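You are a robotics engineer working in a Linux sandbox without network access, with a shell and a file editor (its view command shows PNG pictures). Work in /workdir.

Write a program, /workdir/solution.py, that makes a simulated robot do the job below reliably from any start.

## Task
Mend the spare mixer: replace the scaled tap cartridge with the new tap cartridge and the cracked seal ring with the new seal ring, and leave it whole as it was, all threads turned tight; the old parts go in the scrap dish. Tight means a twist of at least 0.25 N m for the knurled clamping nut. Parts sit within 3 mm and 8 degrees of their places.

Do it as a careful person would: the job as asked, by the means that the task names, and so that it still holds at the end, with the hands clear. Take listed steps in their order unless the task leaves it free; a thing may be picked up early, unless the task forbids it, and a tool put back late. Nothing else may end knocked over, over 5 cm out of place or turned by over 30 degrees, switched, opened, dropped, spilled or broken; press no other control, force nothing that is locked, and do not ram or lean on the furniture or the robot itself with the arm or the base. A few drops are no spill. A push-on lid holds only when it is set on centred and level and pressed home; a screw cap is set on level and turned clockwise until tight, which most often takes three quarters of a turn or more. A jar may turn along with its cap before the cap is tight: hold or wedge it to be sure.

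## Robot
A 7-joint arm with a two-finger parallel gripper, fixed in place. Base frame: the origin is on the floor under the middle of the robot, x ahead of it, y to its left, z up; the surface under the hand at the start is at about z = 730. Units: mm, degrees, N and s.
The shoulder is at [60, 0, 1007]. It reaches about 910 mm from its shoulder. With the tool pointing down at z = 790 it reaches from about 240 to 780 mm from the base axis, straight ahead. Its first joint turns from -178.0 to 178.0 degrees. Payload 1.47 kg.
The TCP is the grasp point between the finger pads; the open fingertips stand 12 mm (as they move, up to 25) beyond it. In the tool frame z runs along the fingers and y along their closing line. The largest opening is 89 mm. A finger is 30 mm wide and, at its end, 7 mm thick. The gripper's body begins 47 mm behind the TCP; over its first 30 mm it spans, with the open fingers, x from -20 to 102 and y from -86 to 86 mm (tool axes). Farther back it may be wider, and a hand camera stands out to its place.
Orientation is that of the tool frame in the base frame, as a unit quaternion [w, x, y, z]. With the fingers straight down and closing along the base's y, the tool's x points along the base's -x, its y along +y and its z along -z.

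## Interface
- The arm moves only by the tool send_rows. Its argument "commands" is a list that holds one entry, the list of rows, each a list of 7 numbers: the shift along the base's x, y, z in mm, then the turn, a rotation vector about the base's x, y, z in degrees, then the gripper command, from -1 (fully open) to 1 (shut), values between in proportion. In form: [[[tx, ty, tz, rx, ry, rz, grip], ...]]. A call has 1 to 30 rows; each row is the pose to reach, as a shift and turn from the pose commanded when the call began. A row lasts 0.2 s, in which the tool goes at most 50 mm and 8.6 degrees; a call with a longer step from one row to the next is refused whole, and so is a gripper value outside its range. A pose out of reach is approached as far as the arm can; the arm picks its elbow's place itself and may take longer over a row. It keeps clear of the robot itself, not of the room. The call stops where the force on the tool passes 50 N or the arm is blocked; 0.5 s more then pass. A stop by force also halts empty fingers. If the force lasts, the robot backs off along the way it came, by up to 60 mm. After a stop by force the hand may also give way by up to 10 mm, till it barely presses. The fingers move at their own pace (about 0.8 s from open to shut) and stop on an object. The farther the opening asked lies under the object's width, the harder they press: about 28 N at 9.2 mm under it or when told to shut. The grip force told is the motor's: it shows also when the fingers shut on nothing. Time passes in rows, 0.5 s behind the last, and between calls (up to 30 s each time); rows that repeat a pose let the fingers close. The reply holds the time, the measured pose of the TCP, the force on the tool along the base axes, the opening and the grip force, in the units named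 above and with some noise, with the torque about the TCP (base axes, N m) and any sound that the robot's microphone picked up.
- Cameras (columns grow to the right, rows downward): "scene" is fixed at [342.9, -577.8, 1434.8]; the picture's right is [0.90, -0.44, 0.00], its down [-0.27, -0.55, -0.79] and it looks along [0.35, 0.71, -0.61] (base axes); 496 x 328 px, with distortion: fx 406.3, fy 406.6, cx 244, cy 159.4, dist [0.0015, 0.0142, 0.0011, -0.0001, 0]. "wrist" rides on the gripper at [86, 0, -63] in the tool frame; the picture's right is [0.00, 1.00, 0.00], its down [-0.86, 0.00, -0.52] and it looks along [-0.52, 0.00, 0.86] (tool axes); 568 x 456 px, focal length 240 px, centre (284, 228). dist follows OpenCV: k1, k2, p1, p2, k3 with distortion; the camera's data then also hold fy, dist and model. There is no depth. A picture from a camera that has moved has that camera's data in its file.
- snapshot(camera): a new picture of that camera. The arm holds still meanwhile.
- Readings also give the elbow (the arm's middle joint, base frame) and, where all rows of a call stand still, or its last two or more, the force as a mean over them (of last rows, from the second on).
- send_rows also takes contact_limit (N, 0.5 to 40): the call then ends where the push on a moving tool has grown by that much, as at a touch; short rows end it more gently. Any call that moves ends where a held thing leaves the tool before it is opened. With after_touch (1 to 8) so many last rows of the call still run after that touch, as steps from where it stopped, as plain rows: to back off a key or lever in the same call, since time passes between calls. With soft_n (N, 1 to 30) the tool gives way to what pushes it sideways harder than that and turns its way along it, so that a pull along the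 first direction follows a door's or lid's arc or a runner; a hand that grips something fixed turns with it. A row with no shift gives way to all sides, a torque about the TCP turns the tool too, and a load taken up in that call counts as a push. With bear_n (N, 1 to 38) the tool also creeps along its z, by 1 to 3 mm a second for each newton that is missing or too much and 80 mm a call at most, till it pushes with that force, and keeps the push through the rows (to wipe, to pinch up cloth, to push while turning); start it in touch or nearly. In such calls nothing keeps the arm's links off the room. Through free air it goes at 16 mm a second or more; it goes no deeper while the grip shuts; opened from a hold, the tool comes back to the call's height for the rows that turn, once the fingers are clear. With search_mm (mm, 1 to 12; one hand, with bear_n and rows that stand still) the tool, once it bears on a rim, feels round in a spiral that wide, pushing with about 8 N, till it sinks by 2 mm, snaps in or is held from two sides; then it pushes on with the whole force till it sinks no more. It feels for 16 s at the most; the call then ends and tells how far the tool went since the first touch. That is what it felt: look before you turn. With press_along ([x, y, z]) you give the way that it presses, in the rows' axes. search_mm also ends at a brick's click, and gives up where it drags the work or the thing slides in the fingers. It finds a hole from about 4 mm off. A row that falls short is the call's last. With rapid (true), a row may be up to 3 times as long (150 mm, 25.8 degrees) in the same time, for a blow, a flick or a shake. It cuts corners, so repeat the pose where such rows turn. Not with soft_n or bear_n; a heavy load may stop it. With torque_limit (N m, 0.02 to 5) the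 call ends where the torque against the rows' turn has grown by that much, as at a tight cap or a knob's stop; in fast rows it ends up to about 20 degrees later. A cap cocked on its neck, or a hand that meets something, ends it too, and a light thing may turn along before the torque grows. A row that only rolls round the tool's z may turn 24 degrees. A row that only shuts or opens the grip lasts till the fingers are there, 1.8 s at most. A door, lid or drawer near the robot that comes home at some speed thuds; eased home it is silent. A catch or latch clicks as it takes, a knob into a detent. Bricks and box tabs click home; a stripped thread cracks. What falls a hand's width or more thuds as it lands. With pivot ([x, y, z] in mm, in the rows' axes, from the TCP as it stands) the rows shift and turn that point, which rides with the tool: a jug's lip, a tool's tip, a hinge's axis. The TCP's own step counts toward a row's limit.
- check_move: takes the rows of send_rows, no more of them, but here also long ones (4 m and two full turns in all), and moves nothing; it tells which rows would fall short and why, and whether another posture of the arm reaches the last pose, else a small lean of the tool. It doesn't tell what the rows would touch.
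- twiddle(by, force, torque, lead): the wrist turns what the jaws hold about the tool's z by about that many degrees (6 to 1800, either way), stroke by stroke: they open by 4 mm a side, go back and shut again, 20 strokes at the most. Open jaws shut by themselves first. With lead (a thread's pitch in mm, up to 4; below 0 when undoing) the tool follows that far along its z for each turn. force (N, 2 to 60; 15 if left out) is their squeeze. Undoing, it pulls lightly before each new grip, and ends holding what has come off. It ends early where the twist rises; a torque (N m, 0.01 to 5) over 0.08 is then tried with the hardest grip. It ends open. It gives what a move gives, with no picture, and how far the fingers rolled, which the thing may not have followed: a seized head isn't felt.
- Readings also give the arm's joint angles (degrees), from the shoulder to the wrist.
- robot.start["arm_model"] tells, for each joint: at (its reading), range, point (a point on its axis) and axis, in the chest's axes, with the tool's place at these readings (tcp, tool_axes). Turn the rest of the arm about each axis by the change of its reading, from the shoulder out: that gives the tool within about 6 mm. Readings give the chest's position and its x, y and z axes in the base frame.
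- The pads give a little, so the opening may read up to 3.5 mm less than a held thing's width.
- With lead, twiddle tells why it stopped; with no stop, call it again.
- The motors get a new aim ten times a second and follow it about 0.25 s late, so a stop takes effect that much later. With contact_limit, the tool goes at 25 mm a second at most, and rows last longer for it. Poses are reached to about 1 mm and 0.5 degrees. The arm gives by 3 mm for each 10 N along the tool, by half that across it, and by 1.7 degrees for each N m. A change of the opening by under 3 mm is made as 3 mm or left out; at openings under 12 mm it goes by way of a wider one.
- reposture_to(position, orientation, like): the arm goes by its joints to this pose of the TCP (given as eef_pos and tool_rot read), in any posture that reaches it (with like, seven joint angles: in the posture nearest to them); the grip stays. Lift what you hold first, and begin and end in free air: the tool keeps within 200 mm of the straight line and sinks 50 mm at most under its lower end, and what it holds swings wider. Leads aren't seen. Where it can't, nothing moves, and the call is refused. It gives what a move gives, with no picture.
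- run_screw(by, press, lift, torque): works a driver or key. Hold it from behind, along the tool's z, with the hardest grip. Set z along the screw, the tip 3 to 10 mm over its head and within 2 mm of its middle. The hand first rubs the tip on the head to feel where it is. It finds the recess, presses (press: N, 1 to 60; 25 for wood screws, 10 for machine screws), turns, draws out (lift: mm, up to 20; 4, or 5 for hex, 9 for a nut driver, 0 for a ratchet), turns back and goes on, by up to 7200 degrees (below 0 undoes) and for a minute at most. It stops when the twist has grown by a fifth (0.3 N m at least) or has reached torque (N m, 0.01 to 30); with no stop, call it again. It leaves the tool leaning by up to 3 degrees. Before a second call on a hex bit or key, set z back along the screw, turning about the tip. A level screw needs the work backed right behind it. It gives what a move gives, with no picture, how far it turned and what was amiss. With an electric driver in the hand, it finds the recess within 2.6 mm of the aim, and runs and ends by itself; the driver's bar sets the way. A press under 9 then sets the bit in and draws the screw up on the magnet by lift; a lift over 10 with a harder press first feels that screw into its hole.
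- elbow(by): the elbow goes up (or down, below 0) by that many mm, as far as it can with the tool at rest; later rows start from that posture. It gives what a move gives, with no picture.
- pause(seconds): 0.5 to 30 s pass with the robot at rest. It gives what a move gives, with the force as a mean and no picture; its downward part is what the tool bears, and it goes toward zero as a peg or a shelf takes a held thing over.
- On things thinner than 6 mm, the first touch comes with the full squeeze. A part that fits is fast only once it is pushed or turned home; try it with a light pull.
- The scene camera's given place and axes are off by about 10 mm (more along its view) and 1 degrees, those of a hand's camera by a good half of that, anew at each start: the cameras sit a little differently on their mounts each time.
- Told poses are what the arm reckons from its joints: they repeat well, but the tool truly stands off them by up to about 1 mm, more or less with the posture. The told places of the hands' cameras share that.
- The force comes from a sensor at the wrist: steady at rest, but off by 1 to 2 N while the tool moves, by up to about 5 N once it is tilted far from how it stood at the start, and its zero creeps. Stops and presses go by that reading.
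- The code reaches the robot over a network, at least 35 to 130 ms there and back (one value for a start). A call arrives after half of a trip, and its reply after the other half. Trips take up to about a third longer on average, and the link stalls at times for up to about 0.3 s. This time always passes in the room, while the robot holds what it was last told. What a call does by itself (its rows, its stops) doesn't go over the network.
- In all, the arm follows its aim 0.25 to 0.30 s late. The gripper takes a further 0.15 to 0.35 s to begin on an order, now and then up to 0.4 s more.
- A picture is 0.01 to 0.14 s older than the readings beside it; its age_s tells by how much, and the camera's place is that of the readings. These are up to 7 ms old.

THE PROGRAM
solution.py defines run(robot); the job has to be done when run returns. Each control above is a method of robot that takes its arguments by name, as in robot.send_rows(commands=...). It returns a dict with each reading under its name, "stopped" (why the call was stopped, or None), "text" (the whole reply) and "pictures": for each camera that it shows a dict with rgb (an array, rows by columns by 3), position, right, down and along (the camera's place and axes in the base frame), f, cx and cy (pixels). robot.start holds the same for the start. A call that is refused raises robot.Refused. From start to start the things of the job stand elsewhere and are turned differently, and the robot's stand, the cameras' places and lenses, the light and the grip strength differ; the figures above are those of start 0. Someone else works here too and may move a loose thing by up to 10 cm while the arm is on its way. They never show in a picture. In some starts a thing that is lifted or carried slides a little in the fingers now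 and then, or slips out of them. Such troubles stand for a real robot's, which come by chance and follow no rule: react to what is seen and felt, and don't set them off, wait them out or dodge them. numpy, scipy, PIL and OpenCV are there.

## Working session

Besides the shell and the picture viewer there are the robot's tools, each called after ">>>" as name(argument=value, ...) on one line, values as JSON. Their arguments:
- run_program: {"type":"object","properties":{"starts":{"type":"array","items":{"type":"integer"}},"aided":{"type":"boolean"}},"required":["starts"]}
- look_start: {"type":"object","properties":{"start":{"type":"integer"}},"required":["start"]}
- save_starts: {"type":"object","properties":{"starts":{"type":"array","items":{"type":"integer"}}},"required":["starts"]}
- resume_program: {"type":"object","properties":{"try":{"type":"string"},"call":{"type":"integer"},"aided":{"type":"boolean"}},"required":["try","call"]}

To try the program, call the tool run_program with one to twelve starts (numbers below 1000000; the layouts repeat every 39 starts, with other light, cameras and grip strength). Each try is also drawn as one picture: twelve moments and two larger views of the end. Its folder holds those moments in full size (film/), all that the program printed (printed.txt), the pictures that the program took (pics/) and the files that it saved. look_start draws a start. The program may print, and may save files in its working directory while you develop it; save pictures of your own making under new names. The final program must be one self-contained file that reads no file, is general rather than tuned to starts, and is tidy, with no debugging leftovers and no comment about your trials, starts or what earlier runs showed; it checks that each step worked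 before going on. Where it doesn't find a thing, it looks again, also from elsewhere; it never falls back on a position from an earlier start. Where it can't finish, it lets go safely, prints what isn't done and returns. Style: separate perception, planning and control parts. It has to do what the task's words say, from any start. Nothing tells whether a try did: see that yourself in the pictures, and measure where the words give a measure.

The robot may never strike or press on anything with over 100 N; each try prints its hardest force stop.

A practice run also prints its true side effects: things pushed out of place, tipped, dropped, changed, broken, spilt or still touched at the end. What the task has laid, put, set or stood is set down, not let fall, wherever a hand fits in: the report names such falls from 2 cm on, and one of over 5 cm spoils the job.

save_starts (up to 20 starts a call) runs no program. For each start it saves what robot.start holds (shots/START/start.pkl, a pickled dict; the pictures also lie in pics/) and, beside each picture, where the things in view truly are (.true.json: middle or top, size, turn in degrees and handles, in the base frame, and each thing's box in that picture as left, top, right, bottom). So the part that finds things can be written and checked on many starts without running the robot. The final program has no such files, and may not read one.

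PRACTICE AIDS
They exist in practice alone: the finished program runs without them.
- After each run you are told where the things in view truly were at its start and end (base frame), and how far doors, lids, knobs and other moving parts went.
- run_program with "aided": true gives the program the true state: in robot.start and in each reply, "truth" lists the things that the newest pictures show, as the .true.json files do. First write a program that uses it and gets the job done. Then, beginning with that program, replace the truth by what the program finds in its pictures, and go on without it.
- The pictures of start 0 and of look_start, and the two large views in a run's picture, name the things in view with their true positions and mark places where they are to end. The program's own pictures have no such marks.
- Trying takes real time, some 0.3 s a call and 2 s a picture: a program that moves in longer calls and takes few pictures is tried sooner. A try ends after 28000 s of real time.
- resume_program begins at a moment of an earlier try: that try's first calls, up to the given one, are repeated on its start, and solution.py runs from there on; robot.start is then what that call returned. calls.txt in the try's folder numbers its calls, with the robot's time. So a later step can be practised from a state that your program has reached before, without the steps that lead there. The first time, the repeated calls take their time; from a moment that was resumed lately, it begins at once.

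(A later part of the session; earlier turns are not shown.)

View /workdir/tmp/m.png

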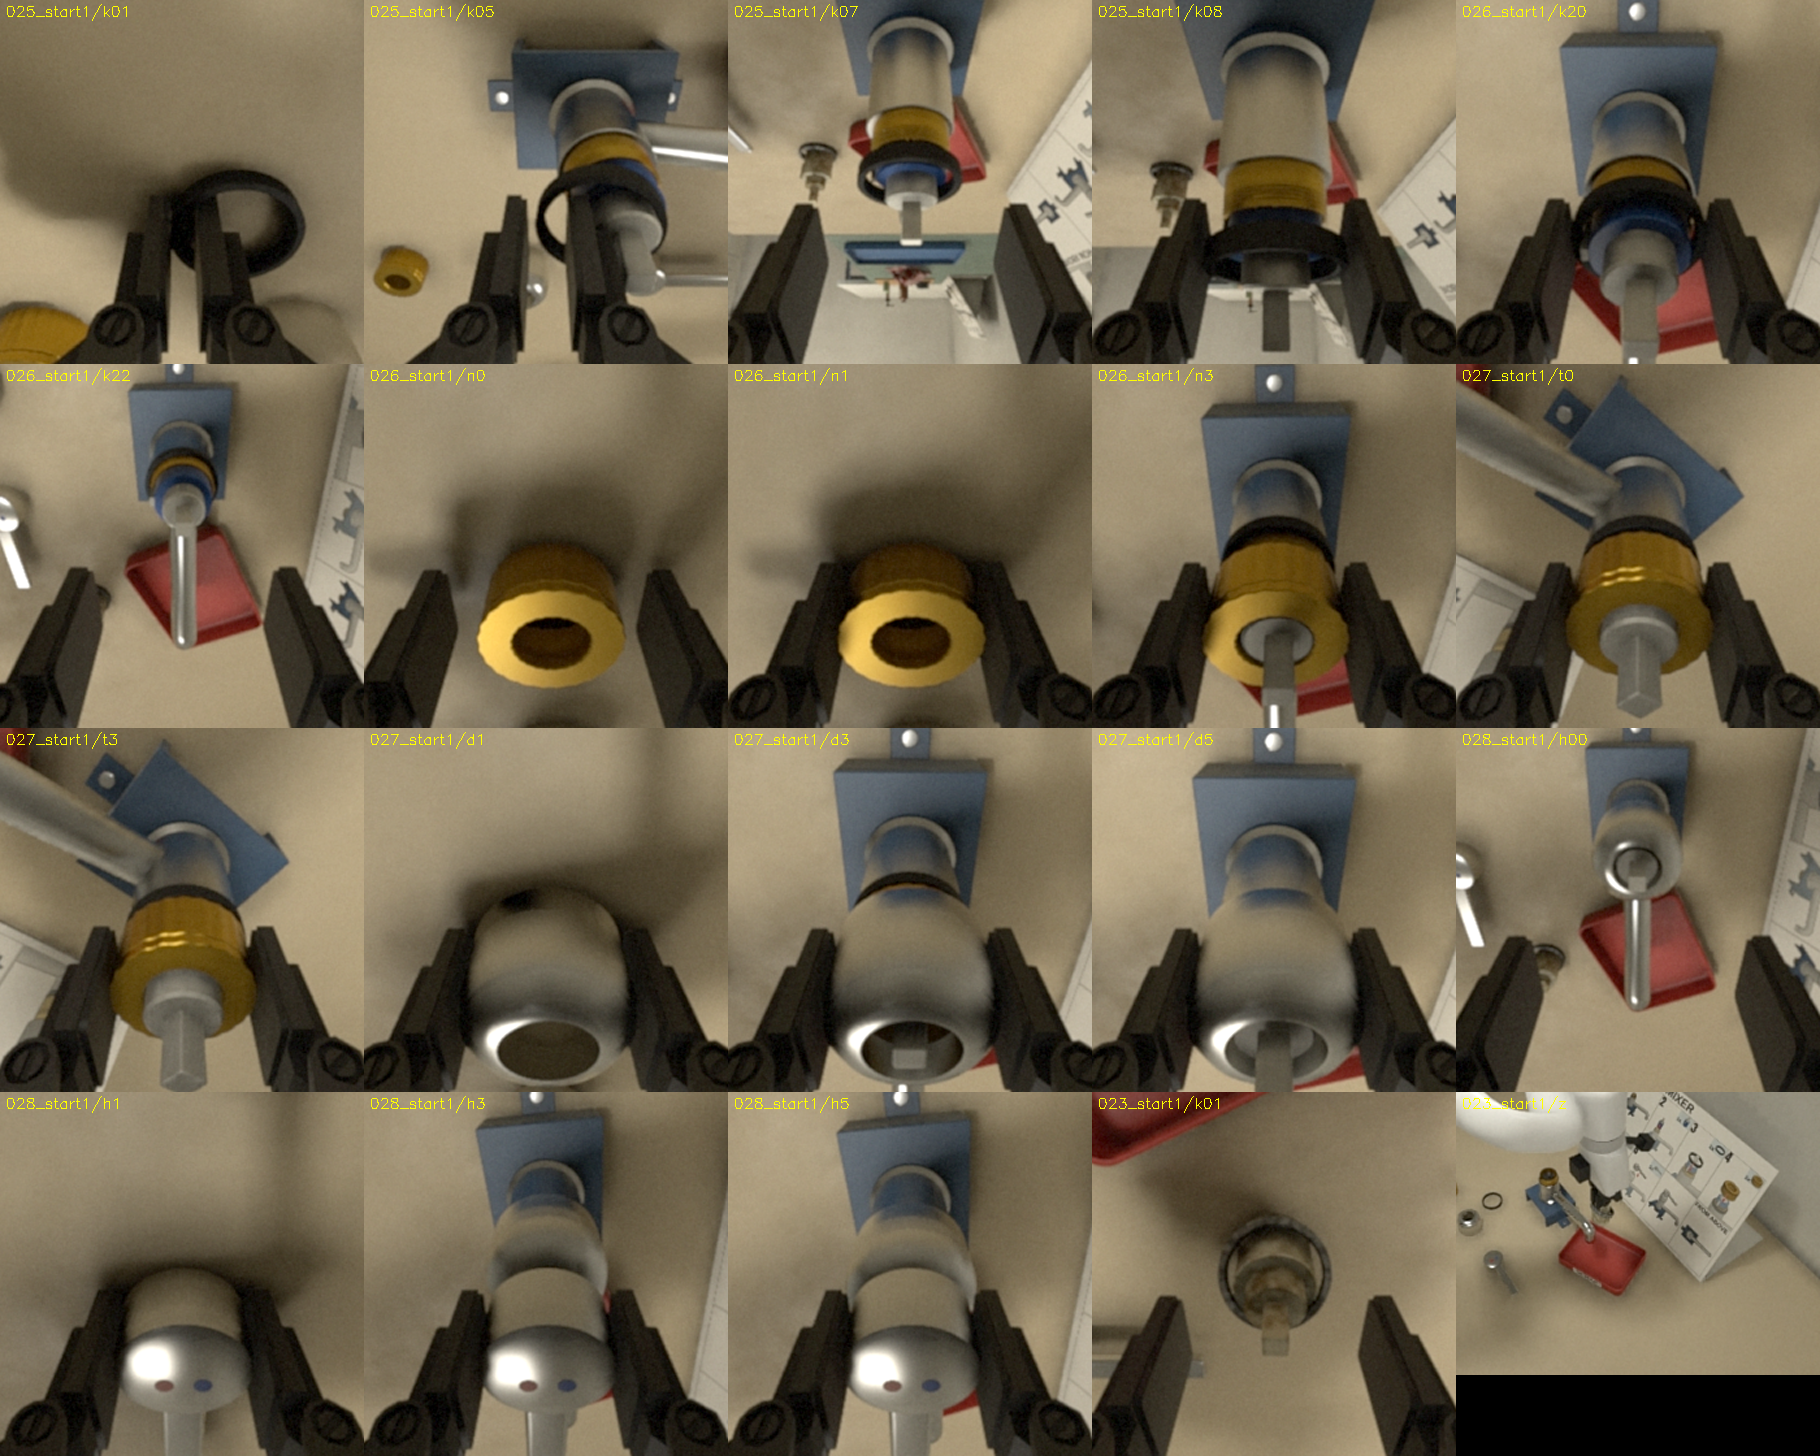

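```bash
cd /workdir; for e in e8 e14 e17 e18 e19 e20; do echo "## $e"; cat dev/$e.py; done; for r in 022 025 026; do echo "## $r"; cut -c1-210 runs/${r}_*/printed.txt | head -70; done
```

```text
## e8
def run(robot):
    a=A(robot); T=a.truth
    mx,my=T['dome cover']['centre'][:2]
    R=rz(-90)@DOWN
    def over(x,y,z=965): a.go([*a.cp[:2],z]); a.go([x,y,z],R)
    def park(x,y,z,w):
        over(x,y); a.go([x,y,z+8]); a.touch(-20,3,tag=None); a.width(w); a.go([x,y,850])
    def pull(tag):
        a.go(a.cp+[0,0,12],step=2,tag=tag)
        a.go([mx,my,965],step=15)
    a.rep([mx,my,1000],-90,-90)
    a.width(66); a.go([mx,my,901]); a.width(0,tag='handle'); pull('pull')
    park(430,-60,755,66)
    over(mx,my); a.width(74); a.go([mx,my,862]); a.width(0,tag='dome'); pull('pull')
    park(430,60,758,74)
    over(mx,my); a.width(66); a.go([mx,my,869]);
    a.roll(-230,tag='back')
    for k in range(4):
        a.width(0,tag='grip')
        a.roll(280,1.5*280/360,tag='undo',step=15)
        if k<3:
            a.width(58); a.roll(-280)
    pull('pull')
    park(430,180,757,66)
    over(mx,my); a.width(40); a.go([mx,my,930],rz(-180)@DOWN); a.snap('a2'); a.width(55); a.go([mx,my,876]); a.width(0,tag='cart'); a.snap('a3')
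    for i in range(10): a.go(a.cp+[0,0,3],step=1.5,tag='pull')
    a.go([mx,my,965],step=15,tag='up'); a.snap('a4'); a.tr('scaled','crack')
    dx,dy=T['scrap dish'].get('top',T['scrap dish'].get('centre'))[:2]
    park(dx+5,dy-25,790,55); a.snap('a5'); a.tr('scaled')
    over(mx,my); a.width(89); a.go([mx,my,900]); a.snap('b0')
    a.look([mx,my,845],130,-90,65); a.snap('b1')
    a.look([mx,my,845],130,-30,65); a.snap('b2')
    a.look([mx,my,845],150,-90,0); a.snap('b3')
    over(mx,my,950)
## e14
def run(robot):
    a=A(robot); a.snap('z','scene'); T=a.truth
    mx,my=615,7.6
    R=rz(-180)@DOWN
    a.width(62); a.go([mx,my,930],R); a.go([mx,my,857]); a.width(0,tag='ring'); a.snap('k00'); a.tr('crack')
    a.go([mx,my,887],step=3,tag='up'); a.snap('k01'); a.tr('crack')
    a.go([mx+8,my,887],step=2,tag='shift'); a.snap('k02'); a.tr('crack')
    a.touch(-6,2,step=0.5); a.snap('k03'); a.tr('crack')
    a.width(58,tag='open'); a.snap('k04'); a.tr('crack','scaled')
    a.go([mx,my,930]); a.width(30); a.snap('k05'); a.go([mx,my,900]); a.width(0,tag='stem'); a.snap('k06'); a.tr('crack','scaled')
    a.go([mx,my,940],step=3,tag='up'); a.snap('k07'); a.tr('crack','scaled')
    a.go([mx,my,1000],step=10,tag='up'); a.snap('k08'); a.tr('crack','scaled')
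    a.go([612,-200,1000],step=30,tag='over'); a.snap('k09'); a.tr('crack','scaled')
## e17
def run(robot):
    a=A(robot,-0.2); a.snap('z','scene'); T=a.truth
    mx,my=614.5,7.6
    R=rz(-180)@DOWN
    a.go([*a.cp[:2],965]); x,y=506,96
    a.go([x,y+16,965],R); a.width(26); a.go([x,y+16,790]); a.snap('k00'); a.go([x,y+16,757.5],step=10); a.width(0,tag='grip'); a.snap('k01'); a.tr('new seal')
    a.go([x,y+16,965],step=20); a.snap('k02'); a.tr('new seal')
    a.go([mx,my+26.7,965]); a.go([mx,my+26.7,896]); a.snap('k03'); a.tr('new seal')
    a.touch(-12,2,step=0.6); a.snap('k04'); a.tr('new seal')
    a.width(14,tag='open'); a.snap('k05'); a.tr('new seal')
    a.go([mx,my+26.7,930]); a.width(62)
    R=rz(-90)@DOWN
    a.go([mx,my,930],R); a.snap('k06'); a.tr('new seal')
    def pose(c,th,d=20):
        Rr=rx(-th)@R
        return np.array(c)-Rr[:,2]*d,Rr
    c=[mx,my+4.5,854]
    a.go(*pose(c,31,65),tag='pre'); a.snap('k07'); print(a.last['joint angles'])
    a.go(*pose(c,31),tag='in'); a.width(0,tag='grip'); a.snap('k08'); a.tr('new seal')
    for cc,th in (([mx,my+4.5,857],31),([mx,my+3.5,861],15),([mx,my+1,865],0),([mx,my,865],0),([mx,my,855],0)):
        a.go(*pose(cc,th),step=3,astep=4,tag='lev'); a.snap(f'k1{31-th}_{cc[2]}'); a.tr('new seal')
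    a.touch(-22,3,step=0.8); a.snap('k20'); a.tr('new seal')
## e18
def run(robot):
    a=A(robot,-0.39); a.snap('z','scene'); T=a.truth
    mx,my=614.5,7.6
    R=rz(-90)@DOWN
    def pose(c,th,d=20):
        Rr=rx(-th)@R
        return np.array(c)-Rr[:,2]*d,Rr
    c=[mx,my+8.3,863]
    a.go(*pose(c,6),tag='in'); a.width(0,tag='grip'); a.snap('k08'); a.tr('new seal')
    for cc,th in (([mx,my+8,866],6),([mx,my,866],0),([mx,my,855],0)):
        a.go(*pose(cc,th),step=3,astep=4,tag='lev'); a.snap(f'k1{31-th}_{cc[2]}'); a.tr('new seal')
    a.touch(-22,3,step=0.8); a.snap('k20'); a.tr('new seal')
    if a.p[2]>860:
        a.rows([[0,0,0,0,0,0,1]]*3,'search',bear_n=5,search_mm=2.5); a.snap('k21'); a.tr('new seal')
    a.width(60); a.go([*a.cp[:2],965]); a.snap('k22'); a.tr('new seal')
    # nut
    x,y=430,181
    a.go([x,y,965],R); a.width(66); a.go([x,y,760]); a.snap('n0'); a.width(0,tag='nut'); a.snap('n1'); a.tr('nut')
    a.go([x,y,965]); a.go([mx,my,965]); a.go([mx,my,925]); a.snap('n2'); a.tr('nut')
    a.touch(-45,4,step=1.5); a.snap('n3'); a.tr('nut')
    a.touch(-20,4,step=1); a.snap('n4'); a.tr('nut')
## e19
def run(robot):
    a=A(robot,1); a.snap('z','scene'); T=a.truth
    mx,my=614.8,7.6
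    R=rz(-90)@DOWN
    a.width(60); a.go([mx,my,873.5],R); a.go([mx,my,873.5],rz(-50)@DOWN); 
    for k in range(6):
        a.width(0,tag='grip'); 
        r=a.roll(-270,-1.5*270/360,tag='do',step=10,torque_limit=0.3); a.snap(f't{k}'); a.tr('nut'); print(r['wrist_torque'])
        if r['stopped']: break
        a.width(58); a.roll(270)
    r=robot.pause(seconds=0.5); print(r['text'])
    for k in range(3):
        r=a.roll(-8,0,tag='more',step=2,torque_limit=0.5); print(r['wrist_torque']); a.snap(f'u{k}'); a.tr('nut')
    a.width(62); a.go([mx,my,965]); a.roll(wrap(-90-yawof(a.R)) if a.last['joint angles'][6]<80 else (-90-yawof(a.R))%360,tag='back')
    x,y=431,60
    a.go([x,y,965],R); a.width(74); a.go([x,y,758]); a.width(0,tag='dome'); a.snap('d1'); a.tr('dome')
    a.go([x,y,965]); a.go([mx,my,965]); a.go([mx,my,920]); a.snap('d2'); a.tr('dome')
    a.touch(-45,4,step=1.5); a.snap('d3'); a.tr('dome')
    for i in range(4):
        a.touch(-20,(4,8,16,30)[i],step=1); a.snap(f'd{4+i}'); a.tr('dome')
## e20
def run(robot):
    a=A(robot,1); a.snap('z','scene'); T=a.truth
    mx,my=615,7.5
    R=rz(-90)@DOWN
    a.width(70); a.go([mx,my,965],R); a.snap('h00')
    x,y=431,-60
    a.go([x,y,965],R); a.width(66); a.go([x,y,820]); a.snap('h0'); a.go([x,y,756]); a.width(0,tag='handle'); a.snap('h1'); a.tr('handle')
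    a.go([x,y,965]); a.go([mx,my,965]); a.go([mx,my,925],rz(-95)@DOWN); a.snap('h2'); a.tr('handle')
    a.touch(-30,4,step=1); a.snap('h3'); a.tr('handle')
    for i in range(4):
        r=a.touch(-20,(8,16,24,32)[i],step=1); a.snap(f'h{4+i}'); a.tr('handle')
        if 'snap' in r['text']: break
    a.width(66); a.go([mx,my,980]); a.snap('h9'); a.tr('handle')
## 022
[5 ring] p=[614.6   7.9 857.7] y=-180.0 F=[ 0.4  0.3 -0.1] Tz=0.02 w=47.2 g=28 j7=1 
   TRUTH cracked seal ring [615.0, 8.0, 836.0] -90.0 0 [832.0, 840.0]
[7 up] p=[614.7   7.4 886.9] y=-180.0 F=[ 0.5  0.4 -0.5] Tz=0.0 w=47.2 g=28 j7=1 
   TRUTH cracked seal ring [615.0, 8.0, 866.0] -90.0 0 [861.0, 870.0]
[9 shift] p=[622.7   7.5 886.8] y=-180.0 F=[ 0.6  0.4 -0.6] Tz=0.0 w=47.2 g=28 j7=1 
   TRUTH cracked seal ring [623.0, 8.0, 865.0] -90.0 0 [861.0, 869.0]
[11 touch] p=[622.8   7.5 885.7] y=-180.0 F=[0.4 0.6 0.1] Tz=0.0 w=47.2 g=28 j7=1 stopped in row 6: the force on the tool changed by as much as was asked
   TRUTH cracked seal ring [623.0, 8.0, 864.0] -90.0 0 [860.0, 868.0]
[13 open] p=[622.8   7.5 885.7] y=-180.0 F=[ 0.5  0.5 -0.4] Tz=-0.01 w=58.5 g=0 j7=1 
   TRUTH scaled tap cartridge [614.0, 8.0, 856.0] -89.0 0 [822.0, 890.0]
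   TRUTH cracked seal ring [619.0, 8.0, 854.0] -86.0 31 [838.0, 870.0]
[19 stem] p=[614.4   7.6 899.6] y=-180.0 F=[ 0.4  0.4 -0.3] Tz=0.02 w=9.4 g=28 j7=1 
   TRUTH scaled tap cartridge [614.0, 8.0, 856.0] -89.0 0 [822.0, 890.0]
   TRUTH cracked seal ring [619.0, 9.0, 854.0] -87.0 31 [837.0, 870.0]
[21 up] p=[615.    7.3 939.7] y=-180.0 F=[ 0.5  0.4 -1. ] Tz=-0.01 w=9.4 g=28 j7=1 
   TRUTH scaled tap cartridge [615.0, 8.0, 896.0] -89.0 0 [862.0, 930.0]
   TRUTH cracked seal ring [619.0, 8.0, 892.0] -88.0 35 [875.0, 909.0]
[23 up] p=[614.5   7.8 999.7] y=-180.0 F=[ 0.4  0.3 -1.1] Tz=0.0 w=9.4 g=28 j7=1 
   TRUTH scaled tap cartridge [614.0, 8.0, 956.0] -89.0 0 [922.0, 990.0]
   TRUTH cracked seal ring [618.0, 8.0, 952.0] -88.0 35 [935.0, 970.0]
[25 over] p=[ 611.8 -200.2 1000.2] y=-180.0 F=[ 0.6  0.6 -0.8] Tz=0.01 w=9.4 g=28 j7=-22 
   TRUTH scaled tap cartridge [612.0, -200.0, 957.0] -89.0 0 [922.0, 991.0]
   TRUTH cracked seal ring [616.0, -200.0, 952.0] -88.0 35 [935.0, 970.0]
## 025
[8 grip] p=[506.5 112.2 757.2] y=179.8 F=[ 0.5  0.5 -0.4] Tz=0.03 w=9.8 g=28 j7=41 
   TRUTH new seal ring [507.0, 94.0, 735.0] 73.0 0 [731.0, 739.0]
   TRUTH new seal ring [506.0, 93.0, 943.0] 73.0 1 [939.0, 947.0]
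   TRUTH new seal ring [615.0, 16.0, 874.0] 74.0 0 [869.0, 878.0]
[15 touch] p=[614.3  34.5 888.9] y=-180.0 F=[0.5 0.3 0. ] Tz=0.01 w=9.8 g=28 j7=23 stopped in row 15: the force on the tool changed by as much as was asked
   TRUTH new seal ring [615.0, 16.0, 867.0] 74.0 0 [863.0, 871.0]
[17 open] p=[614.3  34.6 889.1] y=-180.0 F=[0.6 0.6 0. ] Tz=0.0 w=13.7 g=0 j7=23 
   TRUTH new seal ring [614.0, 16.0, 863.0] 77.0 5 [856.0, 869.0]
   TRUTH new seal ring [614.0, 16.0, 863.0] 77.0 6 [856.0, 870.0]
[23 pre] p=[614.9  45.8 910.5] y=-90.2 F=[ 0.   0.2 -0.4] Tz=0.01 w=61.6 g=0 j7=-46 
[-26.0, 39.0, 57.0, 92.1, -58.2, 88.7, -46.5]
[25 in] p=[614.3  23.1 870.9] y=-89.9 F=[ 0.   0.3 -0.5] Tz=0.02 w=61.6 g=0 j7=-45 
[26 grip] p=[614.8  22.5 871.2] y=-89.9 F=[-0.1  0.  -0.5] Tz=0.02 w=47.6 g=28 j7=-45 
   TRUTH new seal ring [615.0, 15.0, 863.0] 74.0 7 [855.0, 871.0]
[28 lev] p=[614.9  22.2 874.4] y=-89.9 F=[ 0.  -0.1 -0.4] Tz=0.0 w=47.6 g=28 j7=-45 
   TRUTH new seal ring [615.0, 15.0, 866.0] 74.0 7 [859.0, 874.0]
[30 lev] p=[614.6  16.3 880.4] y=-89.8 F=[ 0.4  0.1 -0.2] Tz=-0.01 w=47.6 g=28 j7=-53 
   TRUTH new seal ring [615.0, 11.0, 870.0] 74.0 9 [862.0, 879.0]
[32 lev] p=[614.6   8.9 885.4] y=-90.0 F=[ 0.6  0.4 -0.4] Tz=0.0 w=47.6 g=28 j7=-61 
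   TRUTH new seal ring [615.0, 7.0, 874.0] 73.0 24 [859.0, 889.0]
[34 lev] p=[615.    7.2 885.3] y=-90.0 F=[ 0.7  0.2 -0.5] Tz=0.0 w=47.6 g=28 j7=-61 
   TRUTH new seal ring [615.0, 5.0, 874.0] 73.0 24 [859.0, 889.0]
[36 lev] p=[614.9   7.5 874.9] y=-90.0 F=[ 0.6  0.4 -0.3] Tz=0.01 w=47.6 g=28 j7=-61 
   TRUTH new seal ring [615.0, 5.0, 864.0] 73.0 24 [848.0, 879.0]
[38 touch] p=[614.7   7.4 864.8] y=-90.0 F=[0.5 0.1 0. ] Tz=0.02 w=47.6 g=28 j7=-60 stopped in row 17: the force on the tool changed by as much as was asked
   TRUTH new seal ring [615.0, 5.0, 853.0] 73.0 24 [838.0, 869.0]
## 026
[2 in] p=[614.1  18.3 882.5] y=-90.2 F=[ 0.5  0.4 -0.4] Tz=0.0 w=61.6 g=0 j7=-57 
[3 grip] p=[614.   18.1 882.9] y=-90.2 F=[ 0.6  0.3 -0.3] Tz=0.0 w=48.0 g=27 j7=-57 
   TRUTH new seal ring [614.0, 15.0, 863.0] 77.0 6 [856.0, 870.0]
[5 lev] p=[614.9  17.5 886.3] y=-90.2 F=[ 0.4  0.3 -0.7] Tz=0.01 w=48.0 g=28 j7=-57 
   TRUTH new seal ring [615.0, 15.0, 866.0] 77.0 6 [859.0, 873.0]
[7 lev] p=[615.2   7.6 886.8] y=-90.2 F=[ 0.8  0.2 -0.1] Tz=0.0 w=48.0 g=27 j7=-61 
   TRUTH new seal ring [615.0, 8.0, 866.0] 78.0 1 [862.0, 871.0]
[9 lev] p=[614.5   7.1 874.8] y=-90.2 F=[ 0.6  0.2 -0.2] Tz=0.02 w=48.0 g=28 j7=-61 
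   TRUTH new seal ring [615.0, 7.0, 855.0] 78.0 1 [850.0, 859.0]
[11 touch] p=[614.8   7.8 870.7] y=-90.2 F=[ 0.6  0.4 -0.5] Tz=0.02 w=48.0 g=28 j7=-61 stopped in row 8: the force on the tool changed by as much as was asked
   TRUTH new seal ring [615.0, 7.0, 851.0] 78.0 1 [846.0, 855.0]
[13 search] p=[614.2   9.  856.2] y=-90.2 F=[ 0.7 -5.5  5.9] Tz=-0.07 w=48.0 g=28 j7=-60 the tool went since the first touch: [-0.4, 1.2, -0.4]
   TRUTH new seal ring [615.0, 8.0, 836.0] 78.0 0 [832.0, 840.0]
   TRUTH new seal ring [615.0, 8.0, 836.0] 78.0 0 [832.0, 840.0]
[22 nut] p=[428.8 185.2 757.7] y=-90.9 F=[ 0.4  0.4 -0.4] Tz=0.0 w=47.2 g=27 j7=-32 
   TRUTH knurled clamping nut [429.0, 181.0, 742.0] -99.0 0 [730.0, 753.0]
   TRUTH knurled clamping nut [613.0, 8.0, 906.0] -99.0 0 [895.0, 918.0]
[28 touch] p=[613.3  11.5 877.1] y=-90.8 F=[ 0.6  0.4 -1.4] Tz=0.02 w=47.2 g=28 j7=-63 
   TRUTH knurled clamping nut [614.0, 8.0, 861.0] -99.0 0 [850.0, 873.0]
[30 touch] p=[614.7  11.7 873.2] y=-90.8 F=[ 1.3  0.5 -0.3] Tz=0.04 w=47.2 g=27 j7=-63 stopped in row 7: the force on the tool changed by as much as was asked
   TRUTH knurled clamping nut [615.0, 8.0, 857.0] -99.0 0 [845.0, 868.0]
```

```bash
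cd /workdir; for e in e9 e10 e11 e12 e13 e16; do echo "## $e"; cat dev/$e.py | cut -c1-220; done; for r in 013 014 015 017 018 019 020 021; do echo "## $r"; cut -c1-170 runs/${r}_*/printed.txt | grep -v '^ *TRUTH \(tap\|dome\|knurl\|scrap\)' | tail -22; done
```

```text
## e9
def run(robot):
    a=A(robot,1); T=a.truth
    a.go([615,8,890],step=5,tag='up')
    for i in range(16):
        r=a.go(a.cp+[0,0,4],step=2,tag='pull'); a.snap(f'k{i:02d}'); a.tr('crack')
        if r['stopped']: break
## e10
def run(robot):
    a=A(robot); T=a.truth
    x,y=T['new seal ring']['centre'][:2]
    a.rep([x,y,950],-90,-90)
    for i,w in enumerate([44,41,38,34,28,20,0]):
        x,y=a.truth['new seal ring']['centre'][:2]
        a.width(60); a.go([x,y,755])
        a.width(w,3,tag=f'w{w}'); a.snap(f'k{i+1:02d}')
        a.go([x,y,775],step=5,tag='up'); a.snap(f'l{i+1:02d}'); a.tr('new seal')
        if a.truth['new seal ring']['centre'][2]>740: a.go([x,y,756],step=5)
        a.width(60); a.go([x,y,780]); a.snap('z')
## e11
def run(robot):
    a=A(robot); T=a.truth
    mx,my=615,7.6
    R=rz(-90)@DOWN
    a.width(60); a.go([mx,my,858],R); a.width(0,tag='grip'); a.snap('k00')
    a.go([mx,my,868],step=3,tag='up')
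    for i in range(14):
        r=a.go(a.cp+[0,0,1.5],step=.75,tag='pull'); a.snap(f'k{i+1:02d}'); a.tr('crack')
        if r['stopped'] or a.w<40: break
    a.width(0,tag='grip'); a.snap('k20'); a.tr('crack')
    a.go([mx,my,940],step=15,tag='up'); a.snap('k21'); a.tr('crack')
## e12
def run(robot):
    a=A(robot); a.snap('z','scene'); T=a.truth
    mx,my=615,7.6
    R=rz(-90)@DOWN
    cx,cy=714,239; cyaw=-175
    # rib direction = yaw-90; tool yaw such that rib faces away from camera
    ty=cyaw-90
    a.go([cx,cy,965]); a.roll(ty+90); a.width(60); a.go([cx,cy,830]); a.snap('k00'); a.go([cx,cy,784],tag='dn'); a.width(0,tag='grip'); a.snap('k01')
    a.go([cx,cy,980],step=20); a.go([mx,my,980],rz(-180)@DOWN); a.go([mx,my,908],tag='pre'); a.snap('k02'); a.tr('new tap')
    a.touch(-40,6,step=1.5); a.snap('k03'); a.tr('new tap')
    a.width(55); a.go([mx,my,965]); a.snap('k04'); a.tr('new tap')
    x,y=506,96
    a.go([x,y,965],R); a.width(60); a.go([x,y,756]); a.width(0,tag='grip'); a.go([x,y,965],step=20); a.go([mx,my,965]); a.go([mx,my,920]); a.snap('k05'); a.tr('new seal')
    for i in range(12):
        r=a.touch(-2,4,step=1); a.snap(f'k{i+6:02d}'); a.tr('new seal')
        if r['stopped']: break
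## e13
def run(robot):
    a=A(robot); a.snap('z','scene'); T=a.truth
    mx,my=615,7.6
    R=rz(-90)@DOWN
    a.width(0); a.go([mx+17,my,882],R,tag='pre'); a.touch(-16,2,step=0.6,tag='rim'); a.go([mx+17,my,885])
    a.width(18); a.go([mx+17.5,my,885],R,tag='pre'); a.snap('k00')
    a.touch(-24.5,5,step=2); a.snap('k01'); a.tr('crack')
    for i in range(8):
        a.go(a.cp+[-0.7,0,0],tag='side',hold=2)
        if a.F[0]>2.5: break
    a.snap('k02'); a.tr('crack')
    for i in range(7):
        r=a.go(a.cp+[0,0,2],step=1,tag='up'); a.snap(f'k{i+3:02d}'); a.tr('crack')
        if r['stopped']: break
    rows=[[1.5*(i+1),0,0,0,0,0,1-2*(18-3*(i+1))/89] for i in range(3)]
    a.rows(rows,tag='close'); a.snap('k19'); a.tr('crack')
    a.width(0,tag='shut'); a.snap('k20'); a.tr('crack')
    a.go(a.cp+[0,0,10],step=2,tag='up'); a.snap('k21'); a.tr('crack')
    a.go(a.cp+[0,0,60],step=10,tag='up'); a.snap('k22'); a.tr('crack')
## e16
def run(robot):
    a=A(robot,1); a.snap('z','scene'); T=a.truth
    mx,my=615,7.6
    a.rows([[0,0,0,0,0,0,1]]*3,'search',bear_n=8,search_mm=4); a.snap('k00'); a.tr('new tap')
    a.touch(-30,8,step=1.5); a.snap('k01'); a.tr('new tap')
    a.width(55); a.snap('k02'); a.tr('new tap')
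    R=rz(-90)@DOWN
    a.go([*a.cp[:2],965]); x,y=506,96
    a.go([x,y,965],R); a.width(60); a.go([x,y,756]); a.width(0,tag='grip'); a.go([x,y,965],step=20); a.go([mx,my,965]); a.go([mx,my,916]); a.snap('k05'); a.tr('new seal')
    a.go([mx,my,904],step=2,tag='stem'); a.snap('k06'); a.tr('new seal')
    a.width(44,tag='w44'); a.snap('k07'); a.tr('new seal')
    a.width(0,tag='w0'); a.snap('k08'); a.tr('new seal')
    a.touch(-30,4,step=1.5); a.snap('k09'); a.tr('new seal')
    a.touch(-20,4,step=1); a.snap('k10'); a.tr('new seal')
## 013
[1 up] p=[615.1   7.9 890.1] y=-90.3 F=[ 0.4  0.4 -0.4] Tz=0.01 w=47.2 g=28 j7=-46 
[2 pull] p=[615.3   8.  893.9] y=-90.3 F=[ 0.6  0.2 -0.5] Tz=0.0 w=47.2 g=27 j7=-46 
   TRUTH cracked seal ring [616.0, 6.0, 874.0] -90.0 0 [870.0, 878.0]
[4 pull] p=[615.5   7.9 898.4] y=-90.3 F=[ 0.5  0.3 -0.5] Tz=0.01 w=47.2 g=28 j7=-46 
   TRUTH cracked seal ring [616.0, 6.0, 878.0] -90.0 0 [874.0, 882.0]
[6 pull] p=[615.3   7.9 902.1] y=-90.3 F=[ 0.5  0.5 -0.7] Tz=0.0 w=47.2 g=28 j7=-46 
   TRUTH cracked seal ring [615.0, 6.0, 882.0] -90.0 0 [878.0, 886.0]
[8 pull] p=[615.2   7.5 906.2] y=-90.3 F=[ 0.5  0.6 -0.5] Tz=0.0 w=47.2 g=28 j7=-46 
   TRUTH cracked seal ring [615.0, 6.0, 886.0] -90.0 0 [882.0, 891.0]
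[10 pull] p=[615.3   7.6 909.7] y=-90.3 F=[ 0.5  0.5 -0.4] Tz=0.0 w=47.2 g=28 j7=-46 
   TRUTH cracked seal ring [615.0, 6.0, 890.0] -90.0 0 [886.0, 894.0]
[12 pull] p=[615.8   7.4 914.2] y=-90.5 F=[ 0.8  0.3 -0.4] Tz=0.01 w=26.9 g=0 j7=-46 stopped in row 3: the held thing left the tool
   TRUTH cracked seal ring [618.0, 5.0, 855.0] -94.0 30 [836.0, 875.0]
## 014
[34 dn] p=[506.5  95.6 761.8] y=-90.2 F=[-5.1 -2.1 16.5] Tz=0.03 w=35.1 g=4 j7=-77 
[35 w30] p=[507.6  95.8 762.1] y=-90.2 F=[-5.1 -2.  16.9] Tz=0.01 w=31.2 g=5 j7=-77 
   TRUTH new seal ring [505.0, 96.0, 734.0] 69.0 0 [730.0, 738.0]
[37 up] p=[505.6  95.4 765.7] y=-90.2 F=[0.2 0.  0. ] Tz=0.0 w=29.2 g=0 j7=-77 stopped in row 3: the held thing left the tool
   TRUTH new seal ring [505.0, 96.0, 734.0] 69.0 0 [730.0, 738.0]
[39 dn] p=[507.2  95.6 762.2] y=-90.2 F=[-5.1 -2.1 16.7] Tz=0.03 w=30.8 g=3 j7=-77 
[40 w25] p=[511.1  95.3 762.3] y=-90.3 F=[-0.7  0.1  2.4] Tz=0.0 w=25.0 g=0 j7=-77 stopped in row 2: the held thing left the tool
   TRUTH new seal ring [506.0, 96.0, 736.0] 69.0 4 [729.0, 742.0]
[42 up] p=[506.2  95.9 773.9] y=-90.3 F=[ 0.2  0.1 -0.1] Tz=0.0 w=25.0 g=0 j7=-76 
   TRUTH new seal ring [505.0, 96.0, 734.0] 69.0 0 [730.0, 738.0]
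[44 dn] p=[507.2  96.  762.3] y=-90.3 F=[-7.3 -1.6 19. ] Tz=0.02 w=26.9 g=4 j7=-76 
[45 w15] p=[511.6  96.2 762.8] y=-90.4 F=[-0.9  0.   2.5] Tz=0.01 w=14.4 g=0 j7=-76 stopped in row 2: the held thing left the tool
   TRUTH new seal ring [506.0, 96.0, 734.0] 68.0 0 [730.0, 738.0]
[47 up] p=[506.1  95.7 773.8] y=-90.5 F=[ 0.3  0.1 -0.1] Tz=0.0 w=14.8 g=0 j7=-76 
   TRUTH new seal ring [506.0, 96.0, 734.0] 68.0 0 [730.0, 738.0]
[49 dn] p=[510.2  95.8 760.1] y=-90.3 F=[ 1.  -0.5 10.3] Tz=0.01 w=15.2 g=1 j7=-76 
[50 w0] p=[505.9  96.3 754.1] y=-90.5 F=[-0.7 -0.3  3.5] Tz=-0.01 w=0.0 g=21 j7=-76 
   TRUTH new seal ring [506.0, 96.0, 734.0] 68.0 0 [730.0, 738.0]
[52 up] p=[506.   96.  773.5] y=-90.5 F=[ 0.6  0.1 -0.1] Tz=0.0 w=0.0 g=21 j7=-76 
   TRUTH new seal ring [506.0, 96.0, 734.0] 68.0 0 [730.0, 738.0]
[54 dn] p=[506.7  96.  754.4] y=-90.5 F=[0.2 0.1 2.6] Tz=0.0 w=0.0 g=21 j7=-76 
   TRUTH new seal ring [513.0, 97.0, 734.0] 68.0 1 [730.0, 739.0]
## 015
[1 rep] p=[505.6  96.  949.6] y=-90.2 F=[0.3 0.2 0. ] Tz=0.0 w=88.9 g=0 j7=-78 
[4 w44] p=[506.1  96.  755.1] y=-90.2 F=[0.2 0.1 0. ] Tz=-0.01 w=44.5 g=1 j7=-77 
[6 up] p=[505.9  95.9 774.9] y=-90.2 F=[0.1 0.1 0.2] Tz=0.0 w=44.1 g=0 j7=-77 
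   TRUTH new seal ring [507.0, 96.0, 734.0] 68.0 0 [730.0, 738.0]
[13 w41] p=[506.7  96.2 755. ] y=-90.2 F=[0.1 0.2 0.3] Tz=0.0 w=41.3 g=1 j7=-77 
[15 up] p=[506.9  96.1 775.3] y=-90.2 F=[0.3 0.1 0.1] Tz=0.0 w=41.0 g=0 j7=-77 
   TRUTH new seal ring [507.0, 96.0, 734.0] 66.0 0 [730.0, 738.0]
[22 w38] p=[507.3  96.3 755.1] y=-90.2 F=[0.4 0.  1.4] Tz=-0.01 w=38.2 g=1 j7=-77 
[24 up] p=[507.1  96.3 775.1] y=-90.2 F=[0.4 0.  0.1] Tz=0.0 w=37.8 g=0 j7=-77 
   TRUTH new seal ring [507.0, 96.0, 734.0] 67.0 0 [730.0, 738.0]
[31 w34] p=[506.7  95.7 755.1] y=-90.2 F=[0.2 0.1 0.2] Tz=0.02 w=34.3 g=1 j7=-77 
[33 up] p=[506.6  95.7 775.1] y=-90.2 F=[0.3 0.2 0. ] Tz=0.0 w=33.9 g=0 j7=-77 
   TRUTH new seal ring [506.0, 95.0, 734.0] 67.0 0 [730.0, 738.0]
[40 w28] p=[506.   95.  755.5] y=-90.2 F=[-0.3  0.2  1.7] Tz=-0.01 w=28.5 g=1 j7=-77 
[42 up] p=[505.7  95.1 774.8] y=-90.2 F=[0.4 0.2 0. ] Tz=0.01 w=28.1 g=0 j7=-77 
   TRUTH new seal ring [507.0, 95.0, 734.0] 68.0 0 [730.0, 738.0]
[49 w20] p=[507.2  95.  755.5] y=-90.2 F=[0.9 0.3 1.4] Tz=0.01 w=22.6 g=8 j7=-77 
[51 up] p=[506.8  95.  774.7] y=-90.2 F=[ 0.6  0.1 -0.1] Tz=0.01 w=22.6 g=8 j7=-77 
   TRUTH new seal ring [507.0, 96.0, 754.0] 67.0 0 [750.0, 758.0]
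[59 w0] p=[507.2  96.3 756.7] y=-90.2 F=[-1.1 -0.3  5. ] Tz=0.01 w=21.4 g=26 j7=-76 
[61 up] p=[506.7  96.2 775. ] y=-90.2 F=[ 0.5  0.1 -0.1] Tz=0.0 w=21.4 g=26 j7=-76 
   TRUTH new seal ring [507.0, 96.0, 752.0] 67.0 0 [748.0, 756.0]
## 017
[3 grip] p=[614.5   7.3 857.8] y=-90.2 F=[ 0.5  0.4 -0.3] Tz=0.01 w=47.2 g=28 j7=-86 
[5 up] p=[614.6   7.8 868.3] y=-90.2 F=[ 0.5  0.4 -0.6] Tz=0.01 w=47.2 g=27 j7=-86 
[6 pull] p=[614.7   7.8 869.5] y=-90.2 F=[ 0.6  0.3 -0.6] Tz=0.01 w=47.2 g=28 j7=-86 
   TRUTH cracked seal ring [615.0, 8.0, 848.0] -90.0 0 [844.0, 852.0]
[8 pull] p=[614.6   7.5 870.3] y=-90.1 F=[-7.  -0.2 23.2] Tz=0.06 w=42.9 g=17 j7=-86 stops so far: 1, the hardest at 50 N | stopped in row 3: the force on the tool passed
   TRUTH cracked seal ring [615.0, 8.0, 848.0] -90.0 0 [844.0, 852.0]
[10 grip] p=[614.6   7.5 870.2] y=-90.1 F=[-2.8  0.3  2.6] Tz=0.01 w=42.9 g=24 j7=-86 stops so far: 2, the hardest at 50 N | stopped in row 2: the force on the tool passe
   TRUTH cracked seal ring [615.0, 8.0, 848.0] -90.0 0 [844.0, 852.0]
[12 up] p=[615.    7.2 873.4] y=-90.0 F=[ 4.2  1.3 -3.2] Tz=-0.01 w=44.9 g=28 j7=-87 stops so far: 3, the hardest at 50 N | stopped in row 4: the force on the tool passed
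   TRUTH cracked seal ring [615.0, 8.0, 849.0] -90.0 0 [845.0, 854.0]
## 018
[29 touch] p=[615.1   7.7 915.7] y=-90.1 F=[ 0.4  0.4 -0.5] Tz=0.02 w=37.8 g=28 j7=-83 
   TRUTH new seal ring [617.0, 7.0, 894.0] 68.0 1 [889.0, 898.0]
[31 touch] p=[615.1   7.6 913.4] y=-90.1 F=[ 0.6  0.4 -0.5] Tz=0.01 w=38.6 g=28 j7=-83 
   TRUTH new seal ring [617.0, 7.0, 892.0] 68.0 1 [887.0, 896.0]
[33 touch] p=[615.2   7.7 911.7] y=-90.1 F=[ 0.5  0.4 -0.4] Tz=0.01 w=39.4 g=28 j7=-83 
   TRUTH new seal ring [617.0, 8.0, 890.0] 68.0 1 [885.0, 894.0]
[35 touch] p=[615.2   7.9 909.6] y=-90.1 F=[ 0.5  0.6 -0.4] Tz=0.0 w=39.4 g=28 j7=-83 
   TRUTH new seal ring [617.0, 8.0, 888.0] 68.0 1 [883.0, 892.0]
[37 touch] p=[615.2   7.6 907.5] y=-90.1 F=[ 0.7  0.3 -0.6] Tz=0.01 w=39.4 g=28 j7=-83 
   TRUTH new seal ring [617.0, 8.0, 885.0] 68.0 1 [881.0, 890.0]
[39 touch] p=[615.    7.9 906.1] y=-90.1 F=[ 0.5  0.4 -0.6] Tz=0.02 w=39.8 g=28 j7=-83 
   TRUTH new seal ring [617.0, 8.0, 884.0] 68.0 1 [880.0, 889.0]
[41 touch] p=[615.3   7.7 904.1] y=-90.1 F=[ 0.7  0.5 -0.4] Tz=0.02 w=39.8 g=28 j7=-83 
   TRUTH new seal ring [617.0, 8.0, 882.0] 68.0 1 [878.0, 886.0]
[43 touch] p=[615.    7.9 901.6] y=-90.1 F=[ 0.5  0.6 -0.3] Tz=0.01 w=40.6 g=28 j7=-83 
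   TRUTH new seal ring [617.0, 7.0, 880.0] 68.0 1 [875.0, 884.0]
[45 touch] p=[615.    7.8 899.4] y=-90.1 F=[ 0.5  0.6 -0.7] Tz=0.02 w=41.0 g=29 j7=-83 
   TRUTH new seal ring [617.0, 7.0, 878.0] 68.0 1 [873.0, 882.0]
[47 touch] p=[615.    7.6 897.7] y=-90.1 F=[ 0.5  0.5 -0.5] Tz=0.02 w=41.0 g=27 j7=-83 
   TRUTH new seal ring [617.0, 7.0, 876.0] 68.0 1 [871.0, 880.0]
[49 touch] p=[615.2   7.5 895.3] y=-90.1 F=[ 0.5  0.4 -0.3] Tz=0.01 w=41.0 g=28 j7=-83 
   TRUTH new seal ring [617.0, 7.0, 873.0] 68.0 1 [868.0, 878.0]
## 019
[13 up] p=[630.9   7.3 861.1] y=-90.2 F=[ 0.6  0.4 -0.6] Tz=0.01 w=13.7 g=0 j7=-86 
   TRUTH cracked seal ring [615.0, 8.0, 836.0] -90.0 0 [832.0, 840.0]
[15 up] p=[630.9   6.9 863.1] y=-90.2 F=[ 0.5  0.5 -0.5] Tz=0.02 w=13.7 g=0 j7=-86 
   TRUTH cracked seal ring [614.0, 8.0, 836.0] -91.0 0 [832.0, 840.0]
[17 up] p=[630.5   7.1 864.9] y=-90.2 F=[ 0.5  0.4 -0.5] Tz=0.02 w=13.7 g=0 j7=-86 
   TRUTH cracked seal ring [614.0, 8.0, 836.0] -91.0 0 [832.0, 840.0]
[19 up] p=[630.9   7.4 866.8] y=-90.1 F=[ 0.2 -0.1 -0.6] Tz=0.01 w=13.7 g=0 j7=-86 
   TRUTH cracked seal ring [614.0, 8.0, 836.0] -91.0 0 [832.0, 840.0]
[21 up] p=[630.9   7.5 869. ] y=-90.2 F=[ 0.3  0.  -0.9] Tz=0.02 w=13.7 g=0 j7=-86 
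   TRUTH cracked seal ring [614.0, 8.0, 836.0] -91.0 0 [832.0, 840.0]
[23 up] p=[630.8   7.5 871. ] y=-90.2 F=[ 0.4  0.2 -0.6] Tz=0.01 w=13.7 g=0 j7=-86 
   TRUTH cracked seal ring [614.0, 8.0, 836.0] -91.0 0 [832.0, 840.0]
[25 up] p=[630.4   7.4 873.1] y=-90.2 F=[ 0.5  0.5 -0.6] Tz=0.01 w=13.7 g=0 j7=-86 
   TRUTH cracked seal ring [614.0, 8.0, 836.0] -91.0 0 [832.0, 840.0]
[27 up] p=[630.3   7.2 874.9] y=-90.2 F=[ 0.3  0.4 -0.6] Tz=0.01 w=13.7 g=0 j7=-86 
   TRUTH cracked seal ring [614.0, 8.0, 836.0] -91.0 0 [832.0, 840.0]
[29 shut] p=[630.3   7.2 874.8] y=-90.2 F=[ 0.4  0.5 -0.5] Tz=0.01 w=0.0 g=22 j7=-86 
   TRUTH cracked seal ring [614.0, 8.0, 836.0] -91.0 0 [832.0, 840.0]
[31 up] p=[631.5   7.4 884.6] y=-90.2 F=[ 0.4  0.4 -0.4] Tz=0.01 w=0.0 g=23 j7=-86 
   TRUTH cracked seal ring [614.0, 8.0, 836.0] -91.0 0 [832.0, 840.0]
[33 up] p=[630.7   7.3 945. ] y=-90.2 F=[ 0.3  0.4 -0.6] Tz=0.01 w=0.0 g=22 j7=-87 
   TRUTH cracked seal ring [614.0, 8.0, 836.0] -91.0 0 [832.0, 840.0]
## 020
[12 w10] p=[631.2   7.3 858.9] y=-89.7 F=[-1.3 -0.6 -0.5] Tz=0.13 w=12.5 g=8 j7=-86 
   TRUTH cracked seal ring [614.0, 8.0, 836.0] -90.0 0 [832.0, 840.0]
[14 up] p=[631.2   7.3 858.9] y=-89.7 F=[-0.5 -2.  -4.6] Tz=0.15 w=12.5 g=7 j7=-86 
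   TRUTH cracked seal ring [614.0, 8.0, 836.0] -90.0 0 [832.0, 840.0]
[16 up] p=[631.2   7.4 858.9] y=-89.7 F=[ 0.8 -2.3 -8.9] Tz=0.15 w=12.5 g=8 j7=-86 
   TRUTH cracked seal ring [614.0, 8.0, 836.0] -90.0 0 [832.0, 840.0]
[18 up] p=[631.2   7.4 859. ] y=-89.7 F=[  2.6  -2.2 -12.3] Tz=0.15 w=12.1 g=8 j7=-86 
   TRUTH cracked seal ring [614.0, 8.0, 836.0] -90.0 0 [832.0, 840.0]
[20 up] p=[631.3   7.3 859.2] y=-89.7 F=[  4.5  -2.2 -15.4] Tz=0.15 w=12.1 g=8 j7=-86 
   TRUTH cracked seal ring [614.0, 8.0, 836.0] -90.0 0 [832.0, 841.0]
[22 up] p=[631.3   7.3 859.5] y=-89.8 F=[  5.6  -2.1 -17.1] Tz=0.1 w=12.1 g=8 j7=-86 
   TRUTH cracked seal ring [614.0, 8.0, 837.0] -90.0 0 [833.0, 841.0]
[24 up] p=[631.4   7.1 860.4] y=-89.8 F=[  6.6  -2.1 -18.9] Tz=0.08 w=12.1 g=8 j7=-86 
   TRUTH cracked seal ring [614.0, 8.0, 838.0] -90.0 0 [833.0, 842.0]
[26 up] p=[631.6   7.1 862.5] y=-89.8 F=[-1.7 -1.1 -3. ] Tz=0.0 w=12.5 g=8 j7=-86 stops so far: 1, the hardest at 50 N | stopped in row 3: the force on the tool passed it
   TRUTH cracked seal ring [614.0, 8.0, 840.0] -90.0 0 [836.0, 844.0]
[28 shut] p=[631.5   7.1 862.5] y=-89.8 F=[ 0.4  0.7 -0.8] Tz=0.0 w=12.1 g=28 j7=-86 stops so far: 1, the hardest at 50 N
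   TRUTH cracked seal ring [614.0, 8.0, 840.0] -90.0 1 [835.0, 844.0]
[30 up] p=[631.4   7.1 862.5] y=-89.8 F=[  8.8   0.8 -17.1] Tz=0.02 w=12.1 g=28 j7=-86 stops so far: 1, the hardest at 50 N
   TRUTH cracked seal ring [614.0, 8.0, 840.0] -90.0 1 [835.0, 844.0]
[32 up] p=[630.3   6.9 864.3] y=-89.8 F=[-0.1  0.1 -0.1] Tz=0.0 w=21.8 g=0 j7=-86 stops so far: 2, the hardest at 56 N | stopped in row 3: the force on the tool passed it
   TRUTH cracked seal ring [615.0, 7.0, 836.0] -90.0 0 [832.0, 840.0]
## 021
[19 up] p=[627.9   7.1 861. ] y=-90.2 F=[ 4.7 -0.3 -3.3] Tz=0.0 w=18.7 g=2 j7=-86 
   TRUTH cracked seal ring [614.0, 8.0, 836.0] -90.0 1 [832.0, 841.0]
[21 up] p=[628.2   7.5 863.8] y=-90.2 F=[ 2.3  0.3 -1.3] Tz=0.01 w=18.3 g=1 j7=-86 
   TRUTH cracked seal ring [614.0, 8.0, 838.0] -90.0 4 [832.0, 844.0]
[23 up] p=[628.1   7.4 864.9] y=-90.2 F=[ 4.  -0.2 -2.8] Tz=0.01 w=18.3 g=2 j7=-86 
   TRUTH cracked seal ring [614.0, 8.0, 838.0] -90.0 5 [832.0, 845.0]
[25 up] p=[628.1   7.3 867.8] y=-90.2 F=[ 2.   0.2 -1.5] Tz=0.01 w=18.3 g=1 j7=-86 
   TRUTH cracked seal ring [615.0, 8.0, 839.0] -90.0 7 [832.0, 846.0]
[27 up] p=[628.    7.7 869.4] y=-90.2 F=[ 3.   0.  -2.1] Tz=0.02 w=18.3 g=1 j7=-86 
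   TRUTH cracked seal ring [615.0, 8.0, 839.0] -90.0 8 [831.0, 847.0]
[29 up] p=[627.6   7.6 872.2] y=-90.1 F=[ 0.4  0.2 -0.4] Tz=0.01 w=17.9 g=0 j7=-86 
   TRUTH cracked seal ring [615.0, 8.0, 836.0] -87.0 0 [832.0, 840.0]
[31 up] p=[627.5   7.4 874.2] y=-90.1 F=[ 0.5  0.3 -0.6] Tz=0.01 w=17.9 g=0 j7=-86 
   TRUTH cracked seal ring [615.0, 8.0, 836.0] -87.0 0 [832.0, 840.0]
[33 close] p=[631.8   7.4 874.1] y=-89.7 F=[ 0.6  0.5 -0.5] Tz=0.01 w=9.8 g=0 j7=-86 
   TRUTH cracked seal ring [615.0, 8.0, 836.0] -87.0 0 [832.0, 840.0]
[35 shut] p=[631.8   7.3 874.1] y=-90.2 F=[ 0.5  0.4 -0.6] Tz=0.0 w=0.0 g=23 j7=-86 
   TRUTH cracked seal ring [615.0, 8.0, 836.0] -87.0 0 [832.0, 840.0]
[37 up] p=[631.9   7.2 884.7] y=-90.2 F=[ 0.7  0.3 -0.5] Tz=0.0 w=0.0 g=24 j7=-86 
   TRUTH cracked seal ring [615.0, 8.0, 836.0] -87.0 0 [832.0, 840.0]
[39 up] p=[631.8   7.4 944.8] y=-90.2 F=[ 0.3  0.4 -0.5] Tz=0.01 w=0.0 g=23 j7=-87 
   TRUTH cracked seal ring [615.0, 8.0, 836.0] -87.0 0 [832.0, 840.0]
```

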